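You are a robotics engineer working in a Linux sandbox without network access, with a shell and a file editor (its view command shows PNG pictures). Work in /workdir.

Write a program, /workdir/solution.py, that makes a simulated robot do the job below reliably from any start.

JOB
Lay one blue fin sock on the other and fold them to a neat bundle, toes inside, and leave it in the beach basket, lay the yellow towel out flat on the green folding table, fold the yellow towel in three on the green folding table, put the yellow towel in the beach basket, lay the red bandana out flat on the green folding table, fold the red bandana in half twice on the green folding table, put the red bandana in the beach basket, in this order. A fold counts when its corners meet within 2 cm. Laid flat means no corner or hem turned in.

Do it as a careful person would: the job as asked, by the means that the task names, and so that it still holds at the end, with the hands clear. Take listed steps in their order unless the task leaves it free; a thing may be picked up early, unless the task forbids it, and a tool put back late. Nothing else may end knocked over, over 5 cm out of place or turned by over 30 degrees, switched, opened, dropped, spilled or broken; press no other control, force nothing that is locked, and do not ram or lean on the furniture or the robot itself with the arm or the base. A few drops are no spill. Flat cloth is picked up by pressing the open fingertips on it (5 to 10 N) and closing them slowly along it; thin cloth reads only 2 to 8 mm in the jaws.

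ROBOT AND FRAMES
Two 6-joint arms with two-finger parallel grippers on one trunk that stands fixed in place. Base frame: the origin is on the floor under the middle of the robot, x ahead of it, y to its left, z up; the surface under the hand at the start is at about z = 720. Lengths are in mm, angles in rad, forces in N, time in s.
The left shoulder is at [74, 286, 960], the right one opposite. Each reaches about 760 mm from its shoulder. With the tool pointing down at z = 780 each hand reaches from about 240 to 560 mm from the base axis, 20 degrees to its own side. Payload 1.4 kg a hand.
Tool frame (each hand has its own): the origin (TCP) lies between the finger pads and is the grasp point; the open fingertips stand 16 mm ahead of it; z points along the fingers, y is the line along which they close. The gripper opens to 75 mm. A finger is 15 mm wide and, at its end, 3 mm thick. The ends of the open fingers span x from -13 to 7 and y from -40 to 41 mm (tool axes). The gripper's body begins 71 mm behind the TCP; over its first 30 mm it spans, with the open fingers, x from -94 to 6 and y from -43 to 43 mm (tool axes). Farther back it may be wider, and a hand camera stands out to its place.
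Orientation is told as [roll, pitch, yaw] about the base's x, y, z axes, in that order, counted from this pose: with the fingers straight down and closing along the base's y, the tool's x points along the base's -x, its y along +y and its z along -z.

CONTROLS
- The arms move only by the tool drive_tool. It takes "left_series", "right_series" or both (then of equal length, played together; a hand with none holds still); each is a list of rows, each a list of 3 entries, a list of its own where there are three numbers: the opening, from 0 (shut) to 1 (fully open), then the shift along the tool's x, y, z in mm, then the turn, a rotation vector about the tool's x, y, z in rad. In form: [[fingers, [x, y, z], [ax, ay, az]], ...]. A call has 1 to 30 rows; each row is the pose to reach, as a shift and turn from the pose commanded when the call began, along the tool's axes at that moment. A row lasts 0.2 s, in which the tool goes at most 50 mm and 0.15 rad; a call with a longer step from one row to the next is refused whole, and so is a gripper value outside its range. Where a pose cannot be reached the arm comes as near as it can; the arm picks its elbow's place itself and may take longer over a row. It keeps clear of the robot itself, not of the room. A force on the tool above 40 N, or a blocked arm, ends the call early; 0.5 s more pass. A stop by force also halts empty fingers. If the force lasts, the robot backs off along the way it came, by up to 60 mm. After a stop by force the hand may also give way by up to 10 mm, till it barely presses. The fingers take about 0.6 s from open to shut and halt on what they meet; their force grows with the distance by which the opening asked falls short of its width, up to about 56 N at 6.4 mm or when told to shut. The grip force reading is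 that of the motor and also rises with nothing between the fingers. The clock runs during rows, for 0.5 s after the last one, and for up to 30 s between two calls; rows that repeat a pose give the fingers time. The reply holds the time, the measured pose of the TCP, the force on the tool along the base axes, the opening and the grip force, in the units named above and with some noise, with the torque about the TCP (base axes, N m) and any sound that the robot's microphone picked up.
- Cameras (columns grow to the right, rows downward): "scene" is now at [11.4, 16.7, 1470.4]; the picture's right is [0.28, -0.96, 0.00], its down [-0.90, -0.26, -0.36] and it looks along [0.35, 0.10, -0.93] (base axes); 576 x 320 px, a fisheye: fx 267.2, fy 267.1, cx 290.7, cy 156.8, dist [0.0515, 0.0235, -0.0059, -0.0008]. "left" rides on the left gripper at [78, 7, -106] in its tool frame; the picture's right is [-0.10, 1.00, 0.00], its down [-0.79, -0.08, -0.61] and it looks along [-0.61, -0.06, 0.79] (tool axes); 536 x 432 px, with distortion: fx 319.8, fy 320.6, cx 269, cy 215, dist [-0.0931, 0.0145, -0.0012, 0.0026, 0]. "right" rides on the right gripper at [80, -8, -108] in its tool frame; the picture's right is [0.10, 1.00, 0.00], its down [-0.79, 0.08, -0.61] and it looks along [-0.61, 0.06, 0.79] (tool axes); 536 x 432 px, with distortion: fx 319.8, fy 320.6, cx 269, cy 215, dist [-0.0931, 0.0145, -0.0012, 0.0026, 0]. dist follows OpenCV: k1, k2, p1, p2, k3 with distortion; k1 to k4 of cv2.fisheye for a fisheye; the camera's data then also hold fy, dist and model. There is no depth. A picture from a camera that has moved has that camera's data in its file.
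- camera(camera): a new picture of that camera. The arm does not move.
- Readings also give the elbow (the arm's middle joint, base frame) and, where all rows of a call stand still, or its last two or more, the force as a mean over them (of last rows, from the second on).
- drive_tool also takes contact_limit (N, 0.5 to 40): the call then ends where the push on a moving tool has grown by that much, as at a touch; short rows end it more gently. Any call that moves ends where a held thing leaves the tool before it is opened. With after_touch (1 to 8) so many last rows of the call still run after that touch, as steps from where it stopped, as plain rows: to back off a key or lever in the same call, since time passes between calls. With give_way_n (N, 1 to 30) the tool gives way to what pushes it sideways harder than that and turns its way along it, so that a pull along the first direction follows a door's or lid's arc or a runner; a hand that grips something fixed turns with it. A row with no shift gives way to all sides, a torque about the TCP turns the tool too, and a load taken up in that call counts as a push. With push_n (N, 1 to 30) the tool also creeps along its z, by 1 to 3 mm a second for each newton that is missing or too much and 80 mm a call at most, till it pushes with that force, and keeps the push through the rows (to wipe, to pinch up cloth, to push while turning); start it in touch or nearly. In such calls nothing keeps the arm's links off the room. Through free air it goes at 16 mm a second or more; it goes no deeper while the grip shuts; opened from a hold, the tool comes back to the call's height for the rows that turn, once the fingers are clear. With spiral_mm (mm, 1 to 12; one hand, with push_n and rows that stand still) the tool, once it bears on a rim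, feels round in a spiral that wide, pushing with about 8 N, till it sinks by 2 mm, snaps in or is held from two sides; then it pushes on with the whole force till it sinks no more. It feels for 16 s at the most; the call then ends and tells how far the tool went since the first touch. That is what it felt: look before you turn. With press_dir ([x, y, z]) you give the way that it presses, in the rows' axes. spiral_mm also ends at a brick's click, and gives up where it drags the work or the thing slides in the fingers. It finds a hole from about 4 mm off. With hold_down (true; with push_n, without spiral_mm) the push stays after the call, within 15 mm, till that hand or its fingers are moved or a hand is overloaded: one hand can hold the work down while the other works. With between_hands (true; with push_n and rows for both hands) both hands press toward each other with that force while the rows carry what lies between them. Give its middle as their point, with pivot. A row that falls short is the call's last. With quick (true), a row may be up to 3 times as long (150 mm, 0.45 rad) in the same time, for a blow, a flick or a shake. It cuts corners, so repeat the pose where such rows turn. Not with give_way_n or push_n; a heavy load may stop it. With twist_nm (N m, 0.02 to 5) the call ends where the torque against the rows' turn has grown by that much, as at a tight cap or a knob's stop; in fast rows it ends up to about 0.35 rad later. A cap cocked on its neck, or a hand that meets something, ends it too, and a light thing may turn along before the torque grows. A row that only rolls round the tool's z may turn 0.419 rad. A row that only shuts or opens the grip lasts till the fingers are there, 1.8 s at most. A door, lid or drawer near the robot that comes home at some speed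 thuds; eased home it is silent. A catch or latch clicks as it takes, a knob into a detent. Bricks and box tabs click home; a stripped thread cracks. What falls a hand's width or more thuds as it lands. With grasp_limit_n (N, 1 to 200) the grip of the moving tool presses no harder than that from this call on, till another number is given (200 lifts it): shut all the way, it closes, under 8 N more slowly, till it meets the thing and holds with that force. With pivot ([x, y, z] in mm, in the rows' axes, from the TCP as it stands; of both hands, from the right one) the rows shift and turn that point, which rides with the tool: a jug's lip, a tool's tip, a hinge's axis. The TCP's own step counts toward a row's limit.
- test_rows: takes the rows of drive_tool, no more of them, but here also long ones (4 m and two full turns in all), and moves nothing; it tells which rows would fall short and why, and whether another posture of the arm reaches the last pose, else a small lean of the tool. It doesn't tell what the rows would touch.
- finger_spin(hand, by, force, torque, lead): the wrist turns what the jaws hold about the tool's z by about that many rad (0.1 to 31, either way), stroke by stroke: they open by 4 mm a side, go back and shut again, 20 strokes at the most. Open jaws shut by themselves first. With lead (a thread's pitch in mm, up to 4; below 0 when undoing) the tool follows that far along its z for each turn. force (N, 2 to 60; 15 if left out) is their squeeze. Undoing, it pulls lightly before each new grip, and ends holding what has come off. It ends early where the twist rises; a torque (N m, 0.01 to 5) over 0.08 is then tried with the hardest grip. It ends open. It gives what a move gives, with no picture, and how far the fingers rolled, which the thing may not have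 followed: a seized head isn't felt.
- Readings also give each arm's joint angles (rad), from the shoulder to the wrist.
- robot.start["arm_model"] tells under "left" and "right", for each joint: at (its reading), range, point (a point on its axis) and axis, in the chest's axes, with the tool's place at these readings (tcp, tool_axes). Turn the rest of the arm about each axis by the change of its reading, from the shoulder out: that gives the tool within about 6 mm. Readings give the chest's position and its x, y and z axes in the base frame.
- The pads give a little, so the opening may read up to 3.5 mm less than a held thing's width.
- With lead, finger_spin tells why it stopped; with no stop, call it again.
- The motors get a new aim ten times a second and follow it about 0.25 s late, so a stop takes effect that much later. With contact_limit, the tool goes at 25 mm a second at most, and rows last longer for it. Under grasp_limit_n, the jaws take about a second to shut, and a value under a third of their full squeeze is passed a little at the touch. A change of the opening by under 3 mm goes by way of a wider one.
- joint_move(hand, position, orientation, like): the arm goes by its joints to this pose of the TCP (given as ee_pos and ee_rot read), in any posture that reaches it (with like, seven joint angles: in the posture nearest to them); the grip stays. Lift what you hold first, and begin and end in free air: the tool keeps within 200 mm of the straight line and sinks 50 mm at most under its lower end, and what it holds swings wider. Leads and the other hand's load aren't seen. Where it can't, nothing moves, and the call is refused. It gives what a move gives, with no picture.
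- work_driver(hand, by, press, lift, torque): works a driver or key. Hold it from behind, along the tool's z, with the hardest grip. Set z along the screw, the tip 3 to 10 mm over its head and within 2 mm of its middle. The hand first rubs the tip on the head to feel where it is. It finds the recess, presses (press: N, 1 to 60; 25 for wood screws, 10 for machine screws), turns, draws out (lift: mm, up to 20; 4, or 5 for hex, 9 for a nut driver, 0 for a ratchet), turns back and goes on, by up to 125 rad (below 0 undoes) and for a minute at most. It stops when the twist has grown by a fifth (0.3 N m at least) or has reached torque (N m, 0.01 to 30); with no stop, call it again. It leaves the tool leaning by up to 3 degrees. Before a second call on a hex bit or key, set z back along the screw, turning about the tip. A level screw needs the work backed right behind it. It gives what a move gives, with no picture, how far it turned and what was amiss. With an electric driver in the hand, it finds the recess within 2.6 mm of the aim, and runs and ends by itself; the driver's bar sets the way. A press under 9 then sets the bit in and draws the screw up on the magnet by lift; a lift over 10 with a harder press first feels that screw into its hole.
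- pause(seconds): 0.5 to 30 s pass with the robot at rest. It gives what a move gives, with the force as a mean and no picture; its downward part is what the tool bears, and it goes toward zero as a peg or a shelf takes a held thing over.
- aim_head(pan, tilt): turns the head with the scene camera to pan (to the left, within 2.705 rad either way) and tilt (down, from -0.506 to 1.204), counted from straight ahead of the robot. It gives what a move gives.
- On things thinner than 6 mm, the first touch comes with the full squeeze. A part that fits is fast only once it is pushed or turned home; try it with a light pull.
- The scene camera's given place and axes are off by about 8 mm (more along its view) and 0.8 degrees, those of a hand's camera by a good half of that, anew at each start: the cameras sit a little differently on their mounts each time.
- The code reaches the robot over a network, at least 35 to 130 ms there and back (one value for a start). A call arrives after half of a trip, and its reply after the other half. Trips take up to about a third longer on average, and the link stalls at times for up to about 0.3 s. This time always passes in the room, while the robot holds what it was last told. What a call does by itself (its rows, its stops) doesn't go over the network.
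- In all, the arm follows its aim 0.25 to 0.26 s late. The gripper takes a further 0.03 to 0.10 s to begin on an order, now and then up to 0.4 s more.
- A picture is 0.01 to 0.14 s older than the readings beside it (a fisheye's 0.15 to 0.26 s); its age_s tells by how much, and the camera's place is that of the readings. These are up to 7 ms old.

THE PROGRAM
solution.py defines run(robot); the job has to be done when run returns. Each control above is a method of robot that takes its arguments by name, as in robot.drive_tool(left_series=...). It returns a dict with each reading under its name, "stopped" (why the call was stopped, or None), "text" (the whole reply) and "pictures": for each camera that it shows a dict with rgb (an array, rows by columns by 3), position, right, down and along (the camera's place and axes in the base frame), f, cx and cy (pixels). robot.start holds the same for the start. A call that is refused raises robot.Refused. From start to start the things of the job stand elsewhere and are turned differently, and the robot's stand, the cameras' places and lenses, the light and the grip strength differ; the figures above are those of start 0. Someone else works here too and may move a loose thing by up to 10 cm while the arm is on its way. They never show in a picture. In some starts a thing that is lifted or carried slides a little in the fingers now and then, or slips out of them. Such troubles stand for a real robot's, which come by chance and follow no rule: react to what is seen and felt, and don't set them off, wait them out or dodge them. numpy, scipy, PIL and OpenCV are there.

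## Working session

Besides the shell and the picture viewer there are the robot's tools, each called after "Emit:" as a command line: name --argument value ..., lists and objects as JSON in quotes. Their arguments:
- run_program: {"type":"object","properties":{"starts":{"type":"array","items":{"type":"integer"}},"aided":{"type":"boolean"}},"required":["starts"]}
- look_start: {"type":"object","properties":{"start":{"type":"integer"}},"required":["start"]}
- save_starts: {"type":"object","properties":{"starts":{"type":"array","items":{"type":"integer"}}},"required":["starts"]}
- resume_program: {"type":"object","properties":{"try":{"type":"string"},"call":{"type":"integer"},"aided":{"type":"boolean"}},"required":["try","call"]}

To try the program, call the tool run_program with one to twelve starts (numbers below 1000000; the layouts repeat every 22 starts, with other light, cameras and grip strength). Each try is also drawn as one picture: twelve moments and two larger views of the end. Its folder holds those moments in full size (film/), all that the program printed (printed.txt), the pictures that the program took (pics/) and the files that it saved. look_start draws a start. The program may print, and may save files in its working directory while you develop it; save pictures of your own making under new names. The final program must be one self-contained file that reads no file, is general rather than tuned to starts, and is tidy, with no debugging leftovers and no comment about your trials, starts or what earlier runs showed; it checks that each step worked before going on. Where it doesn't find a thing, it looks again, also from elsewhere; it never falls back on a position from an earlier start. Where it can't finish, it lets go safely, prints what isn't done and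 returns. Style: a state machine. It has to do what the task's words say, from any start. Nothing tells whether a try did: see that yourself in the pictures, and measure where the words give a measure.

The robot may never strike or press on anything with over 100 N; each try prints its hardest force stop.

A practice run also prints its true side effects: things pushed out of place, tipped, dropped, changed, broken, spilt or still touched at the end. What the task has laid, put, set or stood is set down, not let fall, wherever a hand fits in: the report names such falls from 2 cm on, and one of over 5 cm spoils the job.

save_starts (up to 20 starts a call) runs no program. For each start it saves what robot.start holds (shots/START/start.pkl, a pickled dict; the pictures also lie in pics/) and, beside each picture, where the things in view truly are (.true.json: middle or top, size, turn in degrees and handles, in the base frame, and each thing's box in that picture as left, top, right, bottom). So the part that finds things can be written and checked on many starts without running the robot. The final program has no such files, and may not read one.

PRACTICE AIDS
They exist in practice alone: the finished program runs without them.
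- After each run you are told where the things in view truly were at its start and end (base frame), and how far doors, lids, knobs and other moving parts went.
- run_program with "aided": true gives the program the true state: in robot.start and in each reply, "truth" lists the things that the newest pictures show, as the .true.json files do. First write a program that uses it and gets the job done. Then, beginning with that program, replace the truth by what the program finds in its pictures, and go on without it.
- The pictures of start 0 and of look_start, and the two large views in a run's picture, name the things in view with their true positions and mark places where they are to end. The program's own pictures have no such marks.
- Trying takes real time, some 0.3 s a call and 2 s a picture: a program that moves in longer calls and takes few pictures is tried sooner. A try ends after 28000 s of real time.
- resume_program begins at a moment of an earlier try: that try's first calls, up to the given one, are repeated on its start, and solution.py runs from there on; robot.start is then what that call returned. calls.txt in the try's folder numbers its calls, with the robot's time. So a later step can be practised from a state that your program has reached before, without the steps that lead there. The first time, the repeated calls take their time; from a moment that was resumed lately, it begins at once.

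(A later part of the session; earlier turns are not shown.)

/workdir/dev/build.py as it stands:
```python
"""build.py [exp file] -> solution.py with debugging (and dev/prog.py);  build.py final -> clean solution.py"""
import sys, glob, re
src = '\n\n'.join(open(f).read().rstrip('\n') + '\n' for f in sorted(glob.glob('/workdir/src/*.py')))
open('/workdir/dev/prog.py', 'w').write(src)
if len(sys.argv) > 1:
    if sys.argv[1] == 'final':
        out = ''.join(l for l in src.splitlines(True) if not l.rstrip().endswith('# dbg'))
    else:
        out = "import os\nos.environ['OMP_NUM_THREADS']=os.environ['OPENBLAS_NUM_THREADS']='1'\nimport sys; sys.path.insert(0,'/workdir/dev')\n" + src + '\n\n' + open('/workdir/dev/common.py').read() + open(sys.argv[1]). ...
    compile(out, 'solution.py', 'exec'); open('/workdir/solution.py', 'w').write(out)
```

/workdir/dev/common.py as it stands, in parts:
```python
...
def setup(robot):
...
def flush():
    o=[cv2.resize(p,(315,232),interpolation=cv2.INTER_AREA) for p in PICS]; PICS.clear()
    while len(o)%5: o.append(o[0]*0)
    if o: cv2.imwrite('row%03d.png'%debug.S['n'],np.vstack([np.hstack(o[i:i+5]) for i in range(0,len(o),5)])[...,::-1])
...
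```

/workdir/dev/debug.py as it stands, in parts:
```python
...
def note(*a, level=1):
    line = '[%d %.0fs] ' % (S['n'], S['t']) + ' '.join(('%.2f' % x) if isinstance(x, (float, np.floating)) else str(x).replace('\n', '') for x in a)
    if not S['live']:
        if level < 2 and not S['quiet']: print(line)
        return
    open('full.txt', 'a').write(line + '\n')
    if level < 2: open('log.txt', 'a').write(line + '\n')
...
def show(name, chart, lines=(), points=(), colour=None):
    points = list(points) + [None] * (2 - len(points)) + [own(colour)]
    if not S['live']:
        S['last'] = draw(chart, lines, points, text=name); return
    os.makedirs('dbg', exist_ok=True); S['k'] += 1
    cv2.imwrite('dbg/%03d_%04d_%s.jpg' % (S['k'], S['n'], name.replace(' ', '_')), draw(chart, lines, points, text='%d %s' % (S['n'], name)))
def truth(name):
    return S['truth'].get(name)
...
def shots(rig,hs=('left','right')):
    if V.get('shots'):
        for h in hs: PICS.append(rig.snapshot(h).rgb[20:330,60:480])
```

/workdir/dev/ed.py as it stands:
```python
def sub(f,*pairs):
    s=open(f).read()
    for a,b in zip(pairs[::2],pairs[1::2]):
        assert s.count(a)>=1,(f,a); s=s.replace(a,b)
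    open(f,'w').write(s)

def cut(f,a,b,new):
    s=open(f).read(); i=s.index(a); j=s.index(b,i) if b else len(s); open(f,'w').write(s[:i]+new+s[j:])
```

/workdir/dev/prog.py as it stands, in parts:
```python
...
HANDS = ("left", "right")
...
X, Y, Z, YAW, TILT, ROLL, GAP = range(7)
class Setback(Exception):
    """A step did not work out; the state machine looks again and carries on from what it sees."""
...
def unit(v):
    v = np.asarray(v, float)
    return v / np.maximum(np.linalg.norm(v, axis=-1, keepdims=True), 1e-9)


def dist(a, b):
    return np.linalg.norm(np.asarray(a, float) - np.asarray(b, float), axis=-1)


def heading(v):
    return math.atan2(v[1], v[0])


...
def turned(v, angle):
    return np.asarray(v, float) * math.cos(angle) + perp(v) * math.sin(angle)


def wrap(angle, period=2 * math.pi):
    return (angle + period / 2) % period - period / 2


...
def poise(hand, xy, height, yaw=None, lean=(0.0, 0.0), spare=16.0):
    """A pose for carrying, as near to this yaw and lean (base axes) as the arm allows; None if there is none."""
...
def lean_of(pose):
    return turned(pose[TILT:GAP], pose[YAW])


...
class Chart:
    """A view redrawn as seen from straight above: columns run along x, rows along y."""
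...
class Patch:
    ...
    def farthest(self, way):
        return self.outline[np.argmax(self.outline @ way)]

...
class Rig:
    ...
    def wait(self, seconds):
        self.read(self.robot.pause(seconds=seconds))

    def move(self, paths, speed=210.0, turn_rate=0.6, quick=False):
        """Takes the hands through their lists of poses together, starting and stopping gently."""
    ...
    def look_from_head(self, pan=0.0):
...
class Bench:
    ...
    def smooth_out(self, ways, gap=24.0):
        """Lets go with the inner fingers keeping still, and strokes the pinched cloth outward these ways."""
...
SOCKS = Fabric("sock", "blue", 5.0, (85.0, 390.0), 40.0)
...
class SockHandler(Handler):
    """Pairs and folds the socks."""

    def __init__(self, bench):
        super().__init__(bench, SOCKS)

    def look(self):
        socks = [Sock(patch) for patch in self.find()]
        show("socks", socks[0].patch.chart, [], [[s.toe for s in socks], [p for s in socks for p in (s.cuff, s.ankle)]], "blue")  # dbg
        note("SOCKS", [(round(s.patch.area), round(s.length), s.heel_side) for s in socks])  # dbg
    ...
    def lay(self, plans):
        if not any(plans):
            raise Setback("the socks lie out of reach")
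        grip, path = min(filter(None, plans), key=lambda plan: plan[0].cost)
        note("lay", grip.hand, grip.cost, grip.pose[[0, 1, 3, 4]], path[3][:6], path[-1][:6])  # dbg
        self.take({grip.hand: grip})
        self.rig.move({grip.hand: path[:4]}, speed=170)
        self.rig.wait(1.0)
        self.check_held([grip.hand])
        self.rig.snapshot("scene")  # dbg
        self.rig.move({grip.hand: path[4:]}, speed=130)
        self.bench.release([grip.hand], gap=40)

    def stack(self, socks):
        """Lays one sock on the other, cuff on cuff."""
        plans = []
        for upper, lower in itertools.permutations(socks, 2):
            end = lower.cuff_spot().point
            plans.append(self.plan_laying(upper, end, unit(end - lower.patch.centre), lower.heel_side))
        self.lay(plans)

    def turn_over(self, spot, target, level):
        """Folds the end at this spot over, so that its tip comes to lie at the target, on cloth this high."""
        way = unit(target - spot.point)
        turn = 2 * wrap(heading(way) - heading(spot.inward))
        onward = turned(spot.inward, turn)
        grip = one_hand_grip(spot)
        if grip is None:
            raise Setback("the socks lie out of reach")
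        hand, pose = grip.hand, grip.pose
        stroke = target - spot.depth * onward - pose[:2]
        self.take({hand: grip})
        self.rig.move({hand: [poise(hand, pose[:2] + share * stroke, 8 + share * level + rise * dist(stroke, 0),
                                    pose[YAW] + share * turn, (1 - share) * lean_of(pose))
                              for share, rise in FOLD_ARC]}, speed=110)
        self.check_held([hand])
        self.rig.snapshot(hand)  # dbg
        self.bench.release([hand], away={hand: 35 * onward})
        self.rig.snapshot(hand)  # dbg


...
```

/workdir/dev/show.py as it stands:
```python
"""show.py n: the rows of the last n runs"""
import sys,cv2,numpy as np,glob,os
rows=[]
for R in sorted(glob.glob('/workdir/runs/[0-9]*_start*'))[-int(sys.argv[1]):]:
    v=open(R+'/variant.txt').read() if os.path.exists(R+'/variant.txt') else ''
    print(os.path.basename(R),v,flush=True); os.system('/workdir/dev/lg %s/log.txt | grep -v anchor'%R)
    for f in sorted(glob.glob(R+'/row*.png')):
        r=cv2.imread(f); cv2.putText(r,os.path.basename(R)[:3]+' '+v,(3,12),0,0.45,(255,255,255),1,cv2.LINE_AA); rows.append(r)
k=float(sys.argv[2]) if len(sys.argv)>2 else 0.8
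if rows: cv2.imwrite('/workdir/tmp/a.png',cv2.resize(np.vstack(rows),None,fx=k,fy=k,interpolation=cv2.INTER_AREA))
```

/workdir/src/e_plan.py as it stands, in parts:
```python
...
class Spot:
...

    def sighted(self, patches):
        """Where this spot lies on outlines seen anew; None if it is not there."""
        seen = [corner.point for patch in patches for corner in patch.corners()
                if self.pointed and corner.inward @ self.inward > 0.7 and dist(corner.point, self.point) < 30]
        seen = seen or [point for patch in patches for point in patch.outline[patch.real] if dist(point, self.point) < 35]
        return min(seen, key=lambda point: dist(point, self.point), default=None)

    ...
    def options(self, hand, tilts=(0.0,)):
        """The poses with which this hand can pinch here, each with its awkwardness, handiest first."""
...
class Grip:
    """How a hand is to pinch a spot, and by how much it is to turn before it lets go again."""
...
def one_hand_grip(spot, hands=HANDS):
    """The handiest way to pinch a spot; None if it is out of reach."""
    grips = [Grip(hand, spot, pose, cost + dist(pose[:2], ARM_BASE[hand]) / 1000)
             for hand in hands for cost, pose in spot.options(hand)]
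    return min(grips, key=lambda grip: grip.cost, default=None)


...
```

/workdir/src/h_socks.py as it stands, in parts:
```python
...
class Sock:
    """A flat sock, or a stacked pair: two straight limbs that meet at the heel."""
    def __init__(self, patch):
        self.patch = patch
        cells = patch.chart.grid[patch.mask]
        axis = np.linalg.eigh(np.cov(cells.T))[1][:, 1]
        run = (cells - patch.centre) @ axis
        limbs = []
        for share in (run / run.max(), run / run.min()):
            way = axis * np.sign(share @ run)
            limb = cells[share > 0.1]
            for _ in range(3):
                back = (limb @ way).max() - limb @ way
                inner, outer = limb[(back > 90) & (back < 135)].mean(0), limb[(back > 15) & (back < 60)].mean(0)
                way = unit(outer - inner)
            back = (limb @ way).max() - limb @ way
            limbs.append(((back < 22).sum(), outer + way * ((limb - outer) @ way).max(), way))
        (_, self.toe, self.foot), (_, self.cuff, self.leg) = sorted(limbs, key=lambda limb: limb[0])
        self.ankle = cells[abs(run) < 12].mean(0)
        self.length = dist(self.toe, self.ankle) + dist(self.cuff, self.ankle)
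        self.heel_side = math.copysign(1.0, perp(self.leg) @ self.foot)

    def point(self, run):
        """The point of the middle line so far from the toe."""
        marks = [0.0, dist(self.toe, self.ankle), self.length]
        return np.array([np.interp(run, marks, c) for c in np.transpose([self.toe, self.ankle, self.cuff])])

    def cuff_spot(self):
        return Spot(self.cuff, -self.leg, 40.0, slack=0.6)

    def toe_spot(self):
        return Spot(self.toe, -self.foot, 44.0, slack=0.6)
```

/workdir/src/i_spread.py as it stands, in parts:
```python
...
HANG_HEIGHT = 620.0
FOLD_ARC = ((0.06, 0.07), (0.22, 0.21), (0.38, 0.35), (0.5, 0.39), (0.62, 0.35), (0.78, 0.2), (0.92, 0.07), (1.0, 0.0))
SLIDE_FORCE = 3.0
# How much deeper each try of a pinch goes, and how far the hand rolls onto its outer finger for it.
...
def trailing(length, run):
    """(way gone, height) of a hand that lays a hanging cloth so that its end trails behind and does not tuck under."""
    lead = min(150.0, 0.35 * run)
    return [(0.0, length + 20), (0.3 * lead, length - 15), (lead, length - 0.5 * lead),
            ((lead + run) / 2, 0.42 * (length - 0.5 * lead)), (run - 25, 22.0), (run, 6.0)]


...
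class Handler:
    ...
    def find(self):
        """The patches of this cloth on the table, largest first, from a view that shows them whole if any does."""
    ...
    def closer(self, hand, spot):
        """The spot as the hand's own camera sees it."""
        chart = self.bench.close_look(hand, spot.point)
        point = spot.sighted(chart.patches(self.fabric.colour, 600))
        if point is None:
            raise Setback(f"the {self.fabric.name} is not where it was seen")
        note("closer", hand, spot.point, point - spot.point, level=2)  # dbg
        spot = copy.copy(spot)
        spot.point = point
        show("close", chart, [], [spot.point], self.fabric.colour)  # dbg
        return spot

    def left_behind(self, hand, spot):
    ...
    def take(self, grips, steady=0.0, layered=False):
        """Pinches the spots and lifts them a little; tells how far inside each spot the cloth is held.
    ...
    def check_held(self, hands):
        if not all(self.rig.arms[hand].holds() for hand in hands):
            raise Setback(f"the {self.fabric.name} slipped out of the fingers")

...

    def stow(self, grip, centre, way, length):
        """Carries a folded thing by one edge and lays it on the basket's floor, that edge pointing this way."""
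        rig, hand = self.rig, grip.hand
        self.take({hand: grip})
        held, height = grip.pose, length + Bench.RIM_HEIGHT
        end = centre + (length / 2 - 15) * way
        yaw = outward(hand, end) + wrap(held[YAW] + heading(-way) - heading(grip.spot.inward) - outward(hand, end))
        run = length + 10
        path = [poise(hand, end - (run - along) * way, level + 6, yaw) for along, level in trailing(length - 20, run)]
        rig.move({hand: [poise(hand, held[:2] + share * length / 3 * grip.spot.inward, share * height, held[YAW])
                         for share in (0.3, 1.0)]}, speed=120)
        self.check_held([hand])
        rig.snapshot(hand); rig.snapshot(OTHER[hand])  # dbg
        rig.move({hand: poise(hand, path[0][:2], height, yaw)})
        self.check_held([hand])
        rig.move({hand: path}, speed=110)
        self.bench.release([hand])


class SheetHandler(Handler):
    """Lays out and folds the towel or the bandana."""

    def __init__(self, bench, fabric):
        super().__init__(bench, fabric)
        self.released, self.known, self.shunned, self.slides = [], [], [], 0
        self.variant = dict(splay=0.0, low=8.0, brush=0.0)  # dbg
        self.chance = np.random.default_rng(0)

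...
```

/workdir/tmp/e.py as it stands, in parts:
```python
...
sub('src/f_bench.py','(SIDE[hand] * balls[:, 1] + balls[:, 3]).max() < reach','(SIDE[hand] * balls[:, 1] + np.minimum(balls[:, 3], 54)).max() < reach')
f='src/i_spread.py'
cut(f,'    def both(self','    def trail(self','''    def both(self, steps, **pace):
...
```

View /workdir/tmp/a.png

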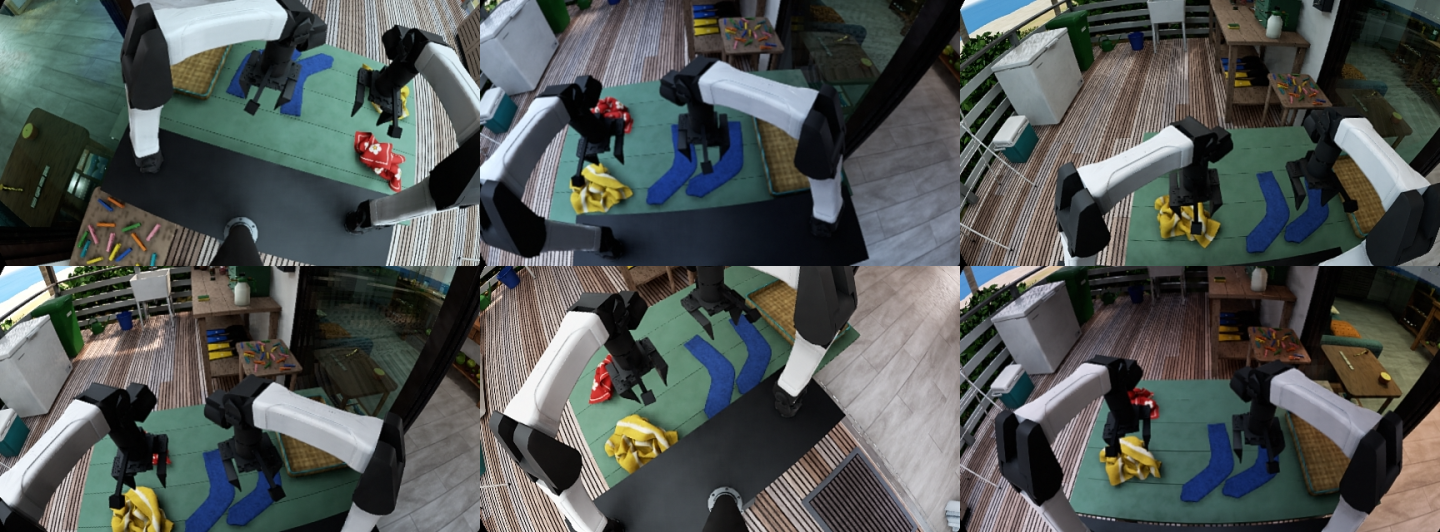

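```bash
cd /workdir && cat > src/j_socks.py <<'E'
class SockHandler(Handler):
    """Pairs and folds the socks."""

    def __init__(self, bench):
        super().__init__(bench, SOCKS)

    def look(self):
        socks = [Sock(patch) for patch in self.find()]
        show("socks", socks[0].patch.chart, [], [[s.toe for s in socks], [p for s in socks for p in (s.cuff, s.ankle)]], "blue")  # dbg
        note("SOCKS", [(round(s.patch.area), round(s.length), s.heel_side) for s in socks])  # dbg
        return socks

    def awkwardness(self, sock, shift):
        """How hard it is to get at both ends of a sock that has been drawn so far by its cuff."""
        spots = [spot.shifted(shift * sock.hang) for spot in (sock.toe_spot(), sock.cuff_spot())]
        grips = [one_hand_grip(spot) if spot.point[0] > self.bench.near + 35 else None for spot in spots]
        return sum(math.inf if grip is None else grip.cost for grip in grips) + 0.3 * (shift > 0)

    def draw(self, sock, shift):
        """Draws a sock so far along the table by its cuff."""
        grip = one_hand_grip(sock.cuff_spot())
        self.take({grip.hand: grip})
        held = self.rig.pose(grip.hand)
        self.rig.move({grip.hand: poise(grip.hand, held[:2] + shift * sock.hang, 10, held[YAW], lean_of(held))}, speed=110)
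        self.bench.smooth_out({grip.hand: sock.leg})

    def plan_laying(self, sock, lower):
        """The handiest grip on a sock's cuff, with the path that lays it on the other, toe first."""
        spot, plans = sock.cuff_spot(), []
        for hand in HANDS:
            for cost, pose in spot.options(hand):
                length = (pose[:2] - sock.patch.farthest(-sock.hang)) @ sock.hang
                end = lower.cuff - dist(pose[:2], sock.cuff) * lower.leg
                yaw = pose[YAW] + wrap(heading(lower.leg) - heading(sock.leg) + math.pi * (lower.heel_side != sock.heel_side))
                path = [poise(hand, pose[:2] - back * length * sock.hang, up * length, pose[YAW])
                        for back, up in ((0.03, 0.2), (0.35, 0.7), (0.6, 1.1))]
                path += [poise(hand, end - (length + V["run"] - along) * lower.hang, height + 10, yaw)
                         for along, height in trailing(length, length + V["run"])]
                if all(step is not None for step in path):
                    strain = max(abs(step[YAW] - yaw) + dist(lean_of(step), 0) for step in path[3:])
                    plans.append((Grip(hand, spot, pose, cost + strain), path))
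        return min(plans, key=lambda plan: plan[0].cost, default=None)

    def stack(self, upper, lower):
        """Lays one sock on the other, cuff on cuff."""
        plan = self.plan_laying(upper, lower)
        if plan is None:
            raise Setback("the socks lie out of reach")
        grip, path = plan
        note("lay", grip.hand, grip.cost, grip.pose[[0, 1, 3, 4]], path[3][:6], path[-1][:6])  # dbg
        self.take({grip.hand: grip})
        self.rig.move({grip.hand: path[:4]}, speed=170)
        self.rig.wait(1.0)
        self.check_held([grip.hand])
        self.rig.move({grip.hand: path[4:]}, speed=130)
        self.bench.smooth_out({grip.hand: lower.leg})

    def turn_over(self, spot, target, level):
        """Folds the end at this spot over, so that its tip comes to lie at the target, on cloth this high."""
        way = unit(target - spot.point)
        turn = 2 * wrap(heading(way) - heading(spot.inward))
        onward = turned(spot.inward, turn)
        grip = one_hand_grip(spot)
        if grip is None:
            raise Setback("the socks lie out of reach")
        hand = grip.hand
        bite = dist(self.take({hand: grip}, 0.7, layered=True)[hand], 0)
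        pose = self.rig.pose(hand)
        stroke = target - (bite - 10) * onward - pose[:2]
        self.rig.move({hand: [poise(hand, pose[:2] + share * stroke, level + rise, pose[YAW] + share * turn,
                                    (1 - share) * lean_of(pose)) for share, rise in FOLD_ARC]}, speed=110)
        self.check_held([hand])
        shots(self.rig, [hand])  # dbg
        self.bench.smooth_out({hand: onward}, gap=self.rig.arms[hand].width + 25)
        shots(self.rig, [hand])  # dbg
E
python3 - <<'E'
import sys; sys.path.insert(0,'dev')
from ed import *
sub('src/e_plan.py','''    def sighted(self, patches):
        """Where this spot''','''    def shifted(self, by):
        spot = copy.copy(self)
        spot.point = self.point + by
        return spot

    def sighted(self, patches):
        """Where this spot''')
sub('src/i_spread.py','''        spot = copy.copy(spot)
        spot.point = point
        show("close", chart, [], [spot.point], self.fabric.colour)  # dbg
        return spot
''','''        show("close", chart, [], [point], self.fabric.colour)  # dbg
        return spot.shifted(point - spot.point)
''')
cut('src/i_spread.py','FOLD_ARC =','SLIDE_FORCE','FOLD_ARC = ((0.12, 30), (0.35, 55), (0.6, 55), (0.85, 28), (1.0, 8))\n')
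cut('src/i_spread.py','    def stow(self','class SheetHandler','\n')
sub('src/h_socks.py','''        self.heel_side =''','''        self.hang = unit(self.cuff - 25 * self.leg - patch.centre)
        self.heel_side =''')
E
cat > dev/exp21.py <<'E'
def view(sp,tag):
    S=sp.look(); T=debug.truth('blue'); note(tag,[np.array(t['own_corners']) for t in T],[t['top_z'] for t in T])
    c=S[0].patch.centre; ch=Chart(sp.rig.look_from_head(),c-[215,290],c+[215,290],1.0,8); PICS.append(debug.draw(ch,[],[None]+[np.array(t['own_corners']) for t in T])[...,::-1]); return S
def experiment(robot):
    V.update(run=25,sweep=25)
    b=setup(robot); rig=b.rig; sp=SockHandler(b)
    try:
        S=sp.look(); O=[(sp.awkwardness(s,d),i,d) for i,s in enumerate(S) for d in (0,40,70,100,130,160)]; note([round(o[0],2) for o in O]); _,i,d=min(O)
        if d: c=S[i].patch.centre+d*S[i].hang; sp.draw(S[i],d); S=sp.look(); i=int(np.argmin([dist(s.patch.centre,c) for s in S]))
        low=S[i]; sp.stack(S[1-i],low); s=view(sp,'STACK')[0]
        sp.turn_over(s.toe_spot(),s.point(0.6*s.length),24); p=view(sp,'TOE')[0].patch
        end=low.point(0.25*low.length); end=end+((p.outline-end)@low.foot).max()*low.foot
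        sp.turn_over(low.cuff_spot(),end+12*unit(low.cuff-end),40); view(sp,'CUFF')
    finally: flush()
E
python3 dev/build.py dev/exp21.py
```

```text
(no output)
```

Emit:
run_program --starts '[0,1,3,4,5,7]' --aided true

```text
start 0: the program ran to its end; ended at 118 s after 93 calls; force stops 0; side effects: fin sock is still touched; picture: runs/054_start0/film.png
truly, at the start (base frame, mm): beach basket top [550.0, 400.0, 724.0], turned 90.0 degrees; blue fin sock middle [570.0, -76.0, 723.0], its own corners (two of the hem, then the upper outer ends) [[721.0, -184.0, 726.0], [607.0, -1.0, 722.0], [384.0, -17.0, 723.0], [394.0, -92.0, 726.0]], the middle of its top edge [591.0, -97.0, 722.0], 100% lying open; blue fin sock middle [575.0, 100.0, 723.0], its own corners (two of the hem, then the upper outer ends) [[696.0, -41.0, 726.0], [630.0, 165.0, 722.0], [409.0, 203.0, 723.0], [401.0, 128.0, 726.0]], the middle of its top edge [591.0, 75.0, 722.0], 100% lying open; yellow towel middle [609.0, -442.0, 743.0], its own corners [[661.0, -484.0, 723.0], [571.0, -565.0, 723.0], [510.0, -502.0, 732.0], [709.0, -313.0, 764.0]], 27% lying open; green folding table top [450.0, -10.0, 720.0], turned 90.0 degrees; red bandana middle [309.0, -422.0, 751.0], its own corners [[268.0, -409.0, 721.0], [403.0, -319.0, 722.0], [260.0, -430.0, 799.0], [216.0, -546.0, 721.0]], 15% lying open
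truly, at the end (base frame, mm): beach basket top [550.0, 400.0, 724.0], turned 90.0 degrees; blue fin sock middle [403.0, -62.0, 723.0], its own corners (two of the hem, then the upper outer ends) [[561.0, -160.0, 725.0], [435.0, 15.0, 722.0], [230.0, -24.0, 721.0], [230.0, -72.0, 722.0]], the middle of its top edge [425.0, -83.0, 721.0], 100% lying open; blue fin sock middle [380.0, -86.0, 730.0], its own corners (two of the hem, then the upper outer ends) [[531.0, -86.0, 730.0], [430.0, -86.0, 737.0], [257.0, -34.0, 725.0], [237.0, -58.0, 739.0]], the middle of its top edge [378.0, -94.0, 721.0], 75% lying open; yellow towel middle [609.0, -442.0, 743.0], its own corners [[661.0, -484.0, 723.0], [571.0, -565.0, 723.0], [510.0, -502.0, 732.0], [709.0, -313.0, 764.0]], 27% lying open; green folding table top [450.0, -10.0, 720.0], turned 90.0 degrees; red bandana middle [309.0, -422.0, 751.0], its own corners [[268.0, -409.0, 721.0], [403.0, -319.0, 722.0], [260.0, -430.0, 799.0], [216.0, -546.0, 721.0]], 15% lying open; middle sliding door middle [81.0, 688.0, 1032.0], slid to 950.0 (shut 0.0, open 950.0); beach basket middle [550.0, 400.0, 740.0], turned 90.0 degrees; inner sliding door middle [86.0, 728.0, 1032.0], slid to 1900.0 (shut 0.0, open 1900.0)
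truly, parts that move: middle sliding door slides from 0 (shut) to 950 (open) mm: 950 at the start, 950 to 950 on the way, 950 at the end; inner sliding door slides from 0 (shut) to 1900 (open) mm: 1900 at the start, 1900 to 1900 on the way, 1900 at the end

start 1: the program ran to its end; ended at 78 s after 57 calls; force stops 0; side effects: none; picture: runs/054_start1/film.png
truly, at the start (base frame, mm): beach basket top [400.0, -350.0, 724.0], turned -90.0 degrees; blue fin sock middle [380.0, 126.0, 723.0], its own corners (two of the hem, then the upper outer ends) [[229.0, 234.0, 726.0], [343.0, 50.0, 722.0], [566.0, 67.0, 723.0], [556.0, 142.0, 726.0]], the middle of its top edge [359.0, 147.0, 722.0], 100% lying open; blue fin sock middle [375.0, -51.0, 723.0], its own corners (two of the hem, then the upper outer ends) [[254.0, 91.0, 726.0], [320.0, -115.0, 722.0], [541.0, -153.0, 723.0], [549.0, -78.0, 726.0]], the middle of its top edge [359.0, -25.0, 722.0], 100% lying open; yellow towel middle [301.0, 445.0, 742.0], its own corners [[244.0, 471.0, 723.0], [305.0, 576.0, 723.0], [368.0, 528.0, 730.0], [267.0, 289.0, 726.0]], 26% lying open; green folding table top [500.0, 60.0, 720.0], turned -90.0 degrees; red bandana middle [640.0, 426.0, 751.0], its own corners [[671.0, 416.0, 721.0], [542.0, 327.0, 721.0], [695.0, 416.0, 721.0], [683.0, 566.0, 721.0]], 14% lying open; beach basket middle [400.0, -350.0, 740.0], turned -90.0 degrees
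truly, at the end (base frame, mm): beach basket top [400.0, -350.0, 724.0], turned -90.0 degrees; blue fin sock middle [370.0, -20.0, 734.0], its own corners (two of the hem, then the upper outer ends) [[391.0, -37.0, 729.0], [419.0, -56.0, 722.0], [264.0, 0.0, 723.0], [305.0, 52.0, 730.0]], the middle of its top edge [425.0, -4.0, 734.0], 47% lying open; blue fin sock middle [366.0, -55.0, 735.0], its own corners (two of the hem, then the upper outer ends) [[398.0, -46.0, 746.0], [329.0, -114.0, 721.0], [308.0, -42.0, 748.0], [347.0, -4.0, 766.0]], the middle of its top edge [367.0, -24.0, 721.0], 47% lying open; yellow towel middle [301.0, 445.0, 742.0], its own corners [[244.0, 471.0, 723.0], [305.0, 576.0, 723.0], [368.0, 528.0, 730.0], [267.0, 289.0, 726.0]], 26% lying open; green folding table top [500.0, 60.0, 720.0], turned -90.0 degrees; red bandana middle [640.0, 426.0, 751.0], its own corners [[671.0, 416.0, 721.0], [542.0, 327.0, 721.0], [695.0, 416.0, 721.0], [683.0, 566.0, 721.0]], 14% lying open; beach basket middle [400.0, -350.0, 740.0], turned -90.0 degrees
solution.py:1391: RuntimeWarning: Mean of empty slice.
  inner, outer = limb[(back > 90) & (back < 135)].mean(0), limb[(back > 15) & (back < 60)].mean(0)
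  ret = um.true_divide(
/workdir/dev/debug.py:18: RuntimeWarning: invalid value encountered in cast
  P = lambda p: np.round((chart.cells(np.asarray(p, float)[..., :2]) + 0.5) * k - 0.5).astype(np.int32)

start 3: the program ran to its end; ended at 76 s after 57 calls; force stops 0; side effects: none; picture: runs/054_start3/film.png
truly, at the start (base frame, mm): beach basket top [400.0, -750.0, 724.0], turned -90.0 degrees; blue fin sock middle [380.0, -274.0, 723.0], its own corners (two of the hem, then the upper outer ends) [[229.0, -166.0, 726.0], [343.0, -349.0, 722.0], [566.0, -333.0, 723.0], [556.0, -258.0, 726.0]], the middle of its top edge [359.0, -253.0, 722.0], 100% lying open; blue fin sock middle [375.0, -450.0, 723.0], its own corners (two of the hem, then the upper outer ends) [[254.0, -309.0, 726.0], [320.0, -515.0, 722.0], [541.0, -553.0, 723.0], [549.0, -478.0, 726.0]], the middle of its top edge [359.0, -425.0, 722.0], 100% lying open; yellow towel middle [385.0, 47.0, 743.0], its own corners [[337.0, 82.0, 723.0], [421.0, 166.0, 724.0], [466.0, 114.0, 732.0], [256.0, -19.0, 723.0]], 25% lying open; green folding table top [500.0, -340.0, 720.0], turned -90.0 degrees; red bandana middle [653.0, 96.0, 750.0], its own corners [[682.0, 99.0, 721.0], [614.0, -46.0, 726.0], [714.0, 96.0, 721.0], [679.0, 241.0, 721.0]], 14% lying open
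truly, at the end (base frame, mm): beach basket top [400.0, -750.0, 724.0], turned -90.0 degrees; blue fin sock middle [366.0, -421.0, 736.0], its own corners (two of the hem, then the upper outer ends) [[362.0, -436.0, 729.0], [381.0, -478.0, 725.0], [286.0, -432.0, 732.0], [307.0, -380.0, 728.0]], the middle of its top edge [396.0, -388.0, 721.0], 38% lying open; blue fin sock middle [368.0, -450.0, 736.0], its own corners (two of the hem, then the upper outer ends) [[402.0, -432.0, 730.0], [330.0, -510.0, 723.0], [319.0, -459.0, 757.0], [350.0, -400.0, 769.0]], the middle of its top edge [358.0, -416.0, 721.0], 49% lying open; yellow towel middle [385.0, 47.0, 743.0], its own corners [[337.0, 82.0, 723.0], [421.0, 166.0, 724.0], [466.0, 114.0, 732.0], [256.0, -19.0, 723.0]], 25% lying open; green folding table top [500.0, -340.0, 720.0], turned -90.0 degrees; red bandana middle [653.0, 96.0, 750.0], its own corners [[682.0, 99.0, 721.0], [614.0, -46.0, 726.0], [714.0, 96.0, 721.0], [679.0, 241.0, 721.0]], 14% lying open; beach basket middle [400.0, -750.0, 740.0], turned -90.0 degrees
solution.py:1391: RuntimeWarning: Mean of empty slice.
  inner, outer = limb[(back > 90) & (back < 135)].mean(0), limb[(back > 15) & (back < 60)].mean(0)
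  ret = um.true_divide(
/workdir/dev/debug.py:18: RuntimeWarning: invalid value encountered in cast
  P = lambda p: np.round((chart.cells(np.asarray(p, float)[..., :2]) + 0.5) * k - 0.5).astype(np.int32)

start 4: the program ran to its end; ended at 85 s after 57 calls; force stops 0; side effects: none; picture: runs/054_start4/film.png
truly, at the start (base frame, mm): beach basket top [562.0, -427.0, 724.0], turned -94.0 degrees; blue fin sock middle [380.0, 26.0, 723.0], its own corners (two of the hem, then the upper outer ends) [[229.0, 134.0, 726.0], [343.0, -50.0, 722.0], [566.0, -33.0, 723.0], [556.0, 42.0, 726.0]], the middle of its top edge [359.0, 47.0, 722.0], 100% lying open; blue fin sock middle [375.0, -151.0, 723.0], its own corners (two of the hem, then the upper outer ends) [[254.0, -9.0, 726.0], [320.0, -215.0, 722.0], [541.0, -253.0, 723.0], [549.0, -178.0, 726.0]], the middle of its top edge [359.0, -125.0, 722.0], 100% lying open; yellow towel middle [327.0, 296.0, 741.0], its own corners [[275.0, 336.0, 723.0], [360.0, 420.0, 724.0], [409.0, 360.0, 731.0], [205.0, 237.0, 723.0]], 26% lying open; green folding table top [500.0, -40.0, 720.0], turned -90.0 degrees; red bandana middle [604.0, 299.0, 749.0], its own corners [[623.0, 312.0, 721.0], [528.0, 172.0, 731.0], [669.0, 329.0, 733.0], [685.0, 436.0, 721.0]], 15% lying open
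truly, at the end (base frame, mm): beach basket top [562.0, -427.0, 724.0], turned -94.0 degrees; blue fin sock middle [365.0, -135.0, 736.0], its own corners (two of the hem, then the upper outer ends) [[360.0, -138.0, 729.0], [370.0, -182.0, 737.0], [289.0, -128.0, 735.0], [319.0, -80.0, 731.0]], the middle of its top edge [396.0, -110.0, 729.0], 40% lying open; blue fin sock middle [368.0, -156.0, 737.0], its own corners (two of the hem, then the upper outer ends) [[401.0, -157.0, 741.0], [336.0, -218.0, 722.0], [315.0, -152.0, 765.0], [354.0, -102.0, 767.0]], the middle of its top edge [370.0, -127.0, 721.0], 50% lying open; yellow towel middle [327.0, 296.0, 741.0], its own corners [[275.0, 336.0, 723.0], [360.0, 420.0, 724.0], [409.0, 360.0, 731.0], [205.0, 237.0, 723.0]], 26% lying open; green folding table top [500.0, -40.0, 720.0], turned -90.0 degrees; red bandana middle [604.0, 299.0, 749.0], its own corners [[623.0, 312.0, 721.0], [528.0, 172.0, 731.0], [669.0, 329.0, 733.0], [685.0, 436.0, 721.0]], 15% lying open; beach basket middle [562.0, -427.0, 740.0], turned -94.0 degrees
solution.py:1391: RuntimeWarning: Mean of empty slice.
  inner, outer = limb[(back > 90) & (back < 135)].mean(0), limb[(back > 15) & (back < 60)].mean(0)
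  ret = um.true_divide(
/workdir/dev/debug.py:18: RuntimeWarning: invalid value encountered in cast
  P = lambda p: np.round((chart.cells(np.asarray(p, float)[..., :2]) + 0.5) * k - 0.5).astype(np.int32)

start 5: the program ran to its end; ended at 48 s after 38 calls; force stops 0; side effects: none; picture: runs/054_start5/film.png
truly, at the start (base frame, mm): blue fin sock middle [330.0, -224.0, 723.0], its own corners (two of the hem, then the upper outer ends) [[179.0, -116.0, 726.0], [293.0, -300.0, 722.0], [516.0, -283.0, 723.0], [506.0, -208.0, 726.0]], the middle of its top edge [309.0, -203.0, 722.0], 100% lying open; blue fin sock middle [325.0, -401.0, 723.0], its own corners (two of the hem, then the upper outer ends) [[204.0, -259.0, 726.0], [270.0, -465.0, 722.0], [491.0, -503.0, 723.0], [499.0, -428.0, 726.0]], the middle of its top edge [309.0, -375.0, 722.0], 100% lying open; yellow towel middle [269.0, 125.0, 742.0], its own corners [[220.0, 159.0, 723.0], [296.0, 252.0, 723.0], [352.0, 192.0, 732.0], [162.0, 73.0, 723.0]], 25% lying open; green folding table top [450.0, -290.0, 720.0], turned -90.0 degrees; red bandana middle [561.0, 94.0, 748.0], its own corners [[572.0, 105.0, 721.0], [553.0, -50.0, 726.0], [614.0, 114.0, 723.0], [530.0, 235.0, 721.0]], 14% lying open
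truly, at the end (base frame, mm): beach basket top [350.0, -700.0, 724.0], turned -90.0 degrees; blue fin sock middle [330.0, -224.0, 723.0], its own corners (two of the hem, then the upper outer ends) [[179.0, -116.0, 725.0], [293.0, -300.0, 721.0], [516.0, -283.0, 722.0], [506.0, -208.0, 726.0]], the middle of its top edge [309.0, -203.0, 722.0], 100% lying open; blue fin sock middle [403.0, -425.0, 723.0], its own corners (two of the hem, then the upper outer ends) [[277.0, -288.0, 728.0], [352.0, -488.0, 721.0], [563.0, -516.0, 723.0], [557.0, -459.0, 722.0]], the middle of its top edge [388.0, -398.0, 722.0], 100% lying open; yellow towel middle [269.0, 125.0, 742.0], its own corners [[220.0, 159.0, 723.0], [296.0, 252.0, 723.0], [352.0, 192.0, 732.0], [162.0, 73.0, 723.0]], 25% lying open; green folding table top [450.0, -290.0, 720.0], turned -90.0 degrees; red bandana middle [561.0, 94.0, 748.0], its own corners [[572.0, 105.0, 721.0], [553.0, -50.0, 726.0], [614.0, 114.0, 723.0], [530.0, 235.0, 721.0]], 14% lying open; beach basket middle [350.0, -700.0, 740.0], turned -90.0 degrees

start 7: the program ran to its end; ended at 128 s after 102 calls; force stops 0; side effects: none; picture: runs/054_start7/film.png
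truly, at the start (base frame, mm): beach basket top [476.0, -513.0, 724.0], turned -88.0 degrees; blue fin sock middle [430.0, -24.0, 723.0], its own corners (two of the hem, then the upper outer ends) [[279.0, 84.0, 726.0], [393.0, -100.0, 722.0], [616.0, -83.0, 723.0], [606.0, -8.0, 726.0]], the middle of its top edge [409.0, -3.0, 722.0], 100% lying open; blue fin sock middle [425.0, -201.0, 723.0], its own corners (two of the hem, then the upper outer ends) [[304.0, -59.0, 726.0], [370.0, -265.0, 722.0], [591.0, -303.0, 723.0], [599.0, -228.0, 726.0]], the middle of its top edge [409.0, -175.0, 722.0], 100% lying open; yellow towel middle [428.0, 295.0, 743.0], its own corners [[371.0, 310.0, 723.0], [415.0, 423.0, 725.0], [483.0, 387.0, 731.0], [349.0, 160.0, 756.0]], 24% lying open; green folding table top [550.0, -90.0, 720.0], turned -90.0 degrees; red bandana middle [726.0, 331.0, 750.0], its own corners [[748.0, 333.0, 721.0], [645.0, 210.0, 721.0], [787.0, 319.0, 723.0], [783.0, 450.0, 721.0]], 15% lying open
truly, at the end (base frame, mm): blue fin sock middle [503.0, -225.0, 730.0], its own corners (two of the hem, then the upper outer ends) [[498.0, -259.0, 741.0], [442.0, -265.0, 725.0], [613.0, -274.0, 729.0], [637.0, -232.0, 722.0]], the middle of its top edge [456.0, -170.0, 723.0], 65% lying open; blue fin sock middle [489.0, -230.0, 728.0], its own corners (two of the hem, then the upper outer ends) [[491.0, -239.0, 744.0], [413.0, -270.0, 721.0], [607.0, -281.0, 722.0], [601.0, -235.0, 722.0]], the middle of its top edge [446.0, -178.0, 721.0], 71% lying open; yellow towel middle [428.0, 295.0, 743.0], its own corners [[371.0, 310.0, 723.0], [415.0, 423.0, 725.0], [483.0, 387.0, 731.0], [349.0, 160.0, 756.0]], 24% lying open; green folding table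 top [550.0, -90.0, 720.0], turned -90.0 degrees; red bandana middle [726.0, 331.0, 750.0], its own corners [[748.0, 333.0, 721.0], [645.0, 210.0, 721.0], [787.0, 319.0, 723.0], [783.0, 450.0, 721.0]], 15% lying open; beach basket middle [476.0, -513.0, 740.0], turned -88.0 degrees
```

```bash
cd /workdir && W=200 python3 dev/show.py 6 0.6 | grep -vE "STACK|TOE|CUFF"
```

```text
054_start0 
[12 12s] rim [np.float320.334]
[12 12s] table [517.5 -37 ] [633 1182] basket [577.56 406.49] [414.72 295.52] -0.01
[58 65s] calib [0.6 0.6 0.6 0.7 0.6 0.4 0.6 0.6 0.5 0.7] 20 [-1 4 9 -8 -1 -11 -5 14 -12 68 53 61 14 -8 1 -4 -5 -12 -10 2 6 -6 4 1 3 -10 23 1 2 2 2 3 -6 -4 -5 -2 1]
[68 75s] rim [np.float320.341]
[68 75s] table [504 -34] [606 1158] basket [555.53 400.98] [401 288] -0.01
[71 78s] SOCKS [30804 395 1.0 30600 392 1.0]
[71 78s] [inf 1.99 1.71 1.6 1.46 inf inf inf inf 1.65 1.6 1.51]
[77 87s] PINCH sock 0.00 0.04 [[404 -54] 0.0 0.0 3.9 3.9 #3:30]
[84 97s] SOCKS [30548 392 1.0 29844 388 1.0]
[84 97s] lay right 1.23 [423.51 164.47 1.44 0.6 ] [609.25 -77.53 1088.7 1.74 0.19 -0.86] [247.08 -44.22 736 1.74 0 -0 ]
[90 107s] PINCH sock 0.00 0.04 [[421 165] 0.0 0.6 3.2 3.2 #1:150]
[93 118s] real 277.16
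054_start1 
[6 6s] SOCKS [30944 394 1.0 30840 394 1.0]
[6 6s] [1.15 1.61 1.76 1.97 inf inf inf 1.61 1.89 inf inf inf]
[6 6s] lay left 0.90 [551.94 101.59 -1.44 0.3 ] [196.2 11.41 1087.69 -1.68 0.34 0.21] [535.55 -116.61 736 -1.68 0.36 0.53]
[12 17s] PINCH sock 0.00 0.04 [[536 98] 0.0 0.3 3.4 3.4 #2:29]
[21 36s] SOCKS [39756 391 1.0]
[29 46s] PINCH sock 0.00 0.11 [[260 65] 0.0 0.0 2.3 2.3 #0:24]
[30 46s] behind right 253 0
[39 57s] SOCKS [29508 274 -1.0]
[47 67s] PINCH sock 0.00 0.11 [[539 -117] 0.0 0.2 6.2 4.8 #2:27]
[48 67s] behind right 256 0
[57 78s] real 239.11
054_start3 
[6 7s] SOCKS [31120 394 1.0 31060 393 1.0]
[6 7s] [1.1 1.58 1.87 inf inf inf inf 1.42 1.63 1.87 inf inf]
[6 7s] lay right 0.78 [547.36 -301.1 -1.44 0 ] [193.9 -393.34 1087.14 -1.69 0.3 0.57] [533.03 -520.37 736 -1.69 0.02 0.08]
[12 16s] PINCH sock 0.00 0.04 [[550 -301] 0.0 0.0 3.2 3.2 #2:26]
[21 34s] SOCKS [39568 399 1.0]
[29 44s] PINCH sock 0.00 0.11 [[259 -337] 0.0 0.0 2.6 2.5 #0:13]
[30 44s] behind right 256 0
[39 55s] SOCKS [27760 272 -1.0]
[47 64s] PINCH sock 0.00 0.11 [[541 -516] -0.26 0.2 5.4 4.5 #3:21]
[48 64s] behind right 256 0
[57 76s] real 275.54
054_start4 
[6 6s] SOCKS [31208 394 1.0 31204 395 1.0]
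[6 6s] [1.04 1.39 1.61 1.87 inf inf inf 1.76 inf inf inf inf]
[6 6s] lay right 0.94 [546.09 -2.06 1.44 0.6 ] [188.34 -84.46 1087.47 1.19 0.47 -0.07] [527.13 -213.32 736 1.19 0 0 ]
[12 21s] PINCH sock 0.00 0.04 [[548 -2] 0.26 0.6 4.2 4.1 #2:26]
[21 41s] SOCKS [36864 400 1.0]
[29 52s] PINCH sock 0.00 0.11 [[247 -29] -0.26 0.0 2.2 2.2 #0:18]
[30 52s] behind right 254 0
[39 63s] SOCKS [27768 276 -1.0]
[47 74s] PINCH sock 0.00 0.11 [[545 -217] 0.0 0.0 4.5 4.4 #3:21]
[48 74s] behind right 256 0
[57 85s] real 292.21
054_start5 
[15 15s] SOCKS [30268 391 1.0 28892 374 1.0]
[15 15s] [inf 1.19 1.26 1.56 1.85 inf inf 1.26 1.25 1.59 1.86 inf]
[21 30s] PINCH sock 0.00 0.04 [[478 -468] -0.0 0.0 3.4 3.4 #2:187]
[38 48s] SOCKS [58936 528 1.0]
[38 48s] real 132.58
054_start7 
[6 6s] SOCKS [31012 395 1.0 30924 396 1.0]
[6 6s] [1.07 1.85 inf inf inf inf 1.7 inf inf inf inf inf]
[6 6s] lay right 1.13 [596.85 -63.12 1.17 0.6 ] [235.31 -138.47 1087.51 0.93 0.47 -0.09] [574.22 -267.16 736 0.93 0.1 -0.12]
[12 15s] PINCH sock 0.00 0.04 [[599 -63] 0.52 0.6 2.7 2.7 #2:11]
[21 35s] SOCKS [34464 404 1.0]
[29 45s] PINCH sock 0.00 0.11 [[306 -78] 0.0 0.0 4.0 4.0 #0:17]
[30 45s] behind right 256 0
[39 56s] SOCKS [24372 272 -1.0]
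[47 66s] PINCH sock 0.00 0.11 [[572 -265] 0.0 0.0 6.3 4.9 #2:12]
[48 66s] behind right 256 256
[59 79s] PINCH sock 0.00 0.17 [[586 -264] 0.0 0.0 6.4 6.5 #2:16]
[60 79s] behind right 256 229
[71 93s] PINCH sock 6.00 0.08 [[587 -263] 0.0 0.0 6.5 6.5 #2:14]
[72 93s] behind right 256 235
[83 106s] PINCH sock 10.00 0.14 [[588 -262] 0.0 0.0 6.7 6.7 #2:13]
[84 106s] behind right 256 256
[95 120s] PINCH sock 10.00 0.22 [[593 -261] 0.0 0.0 6.4 6.4 #2:12]
[96 120s] behind right 256 157
[102 128s] real 475.69
```

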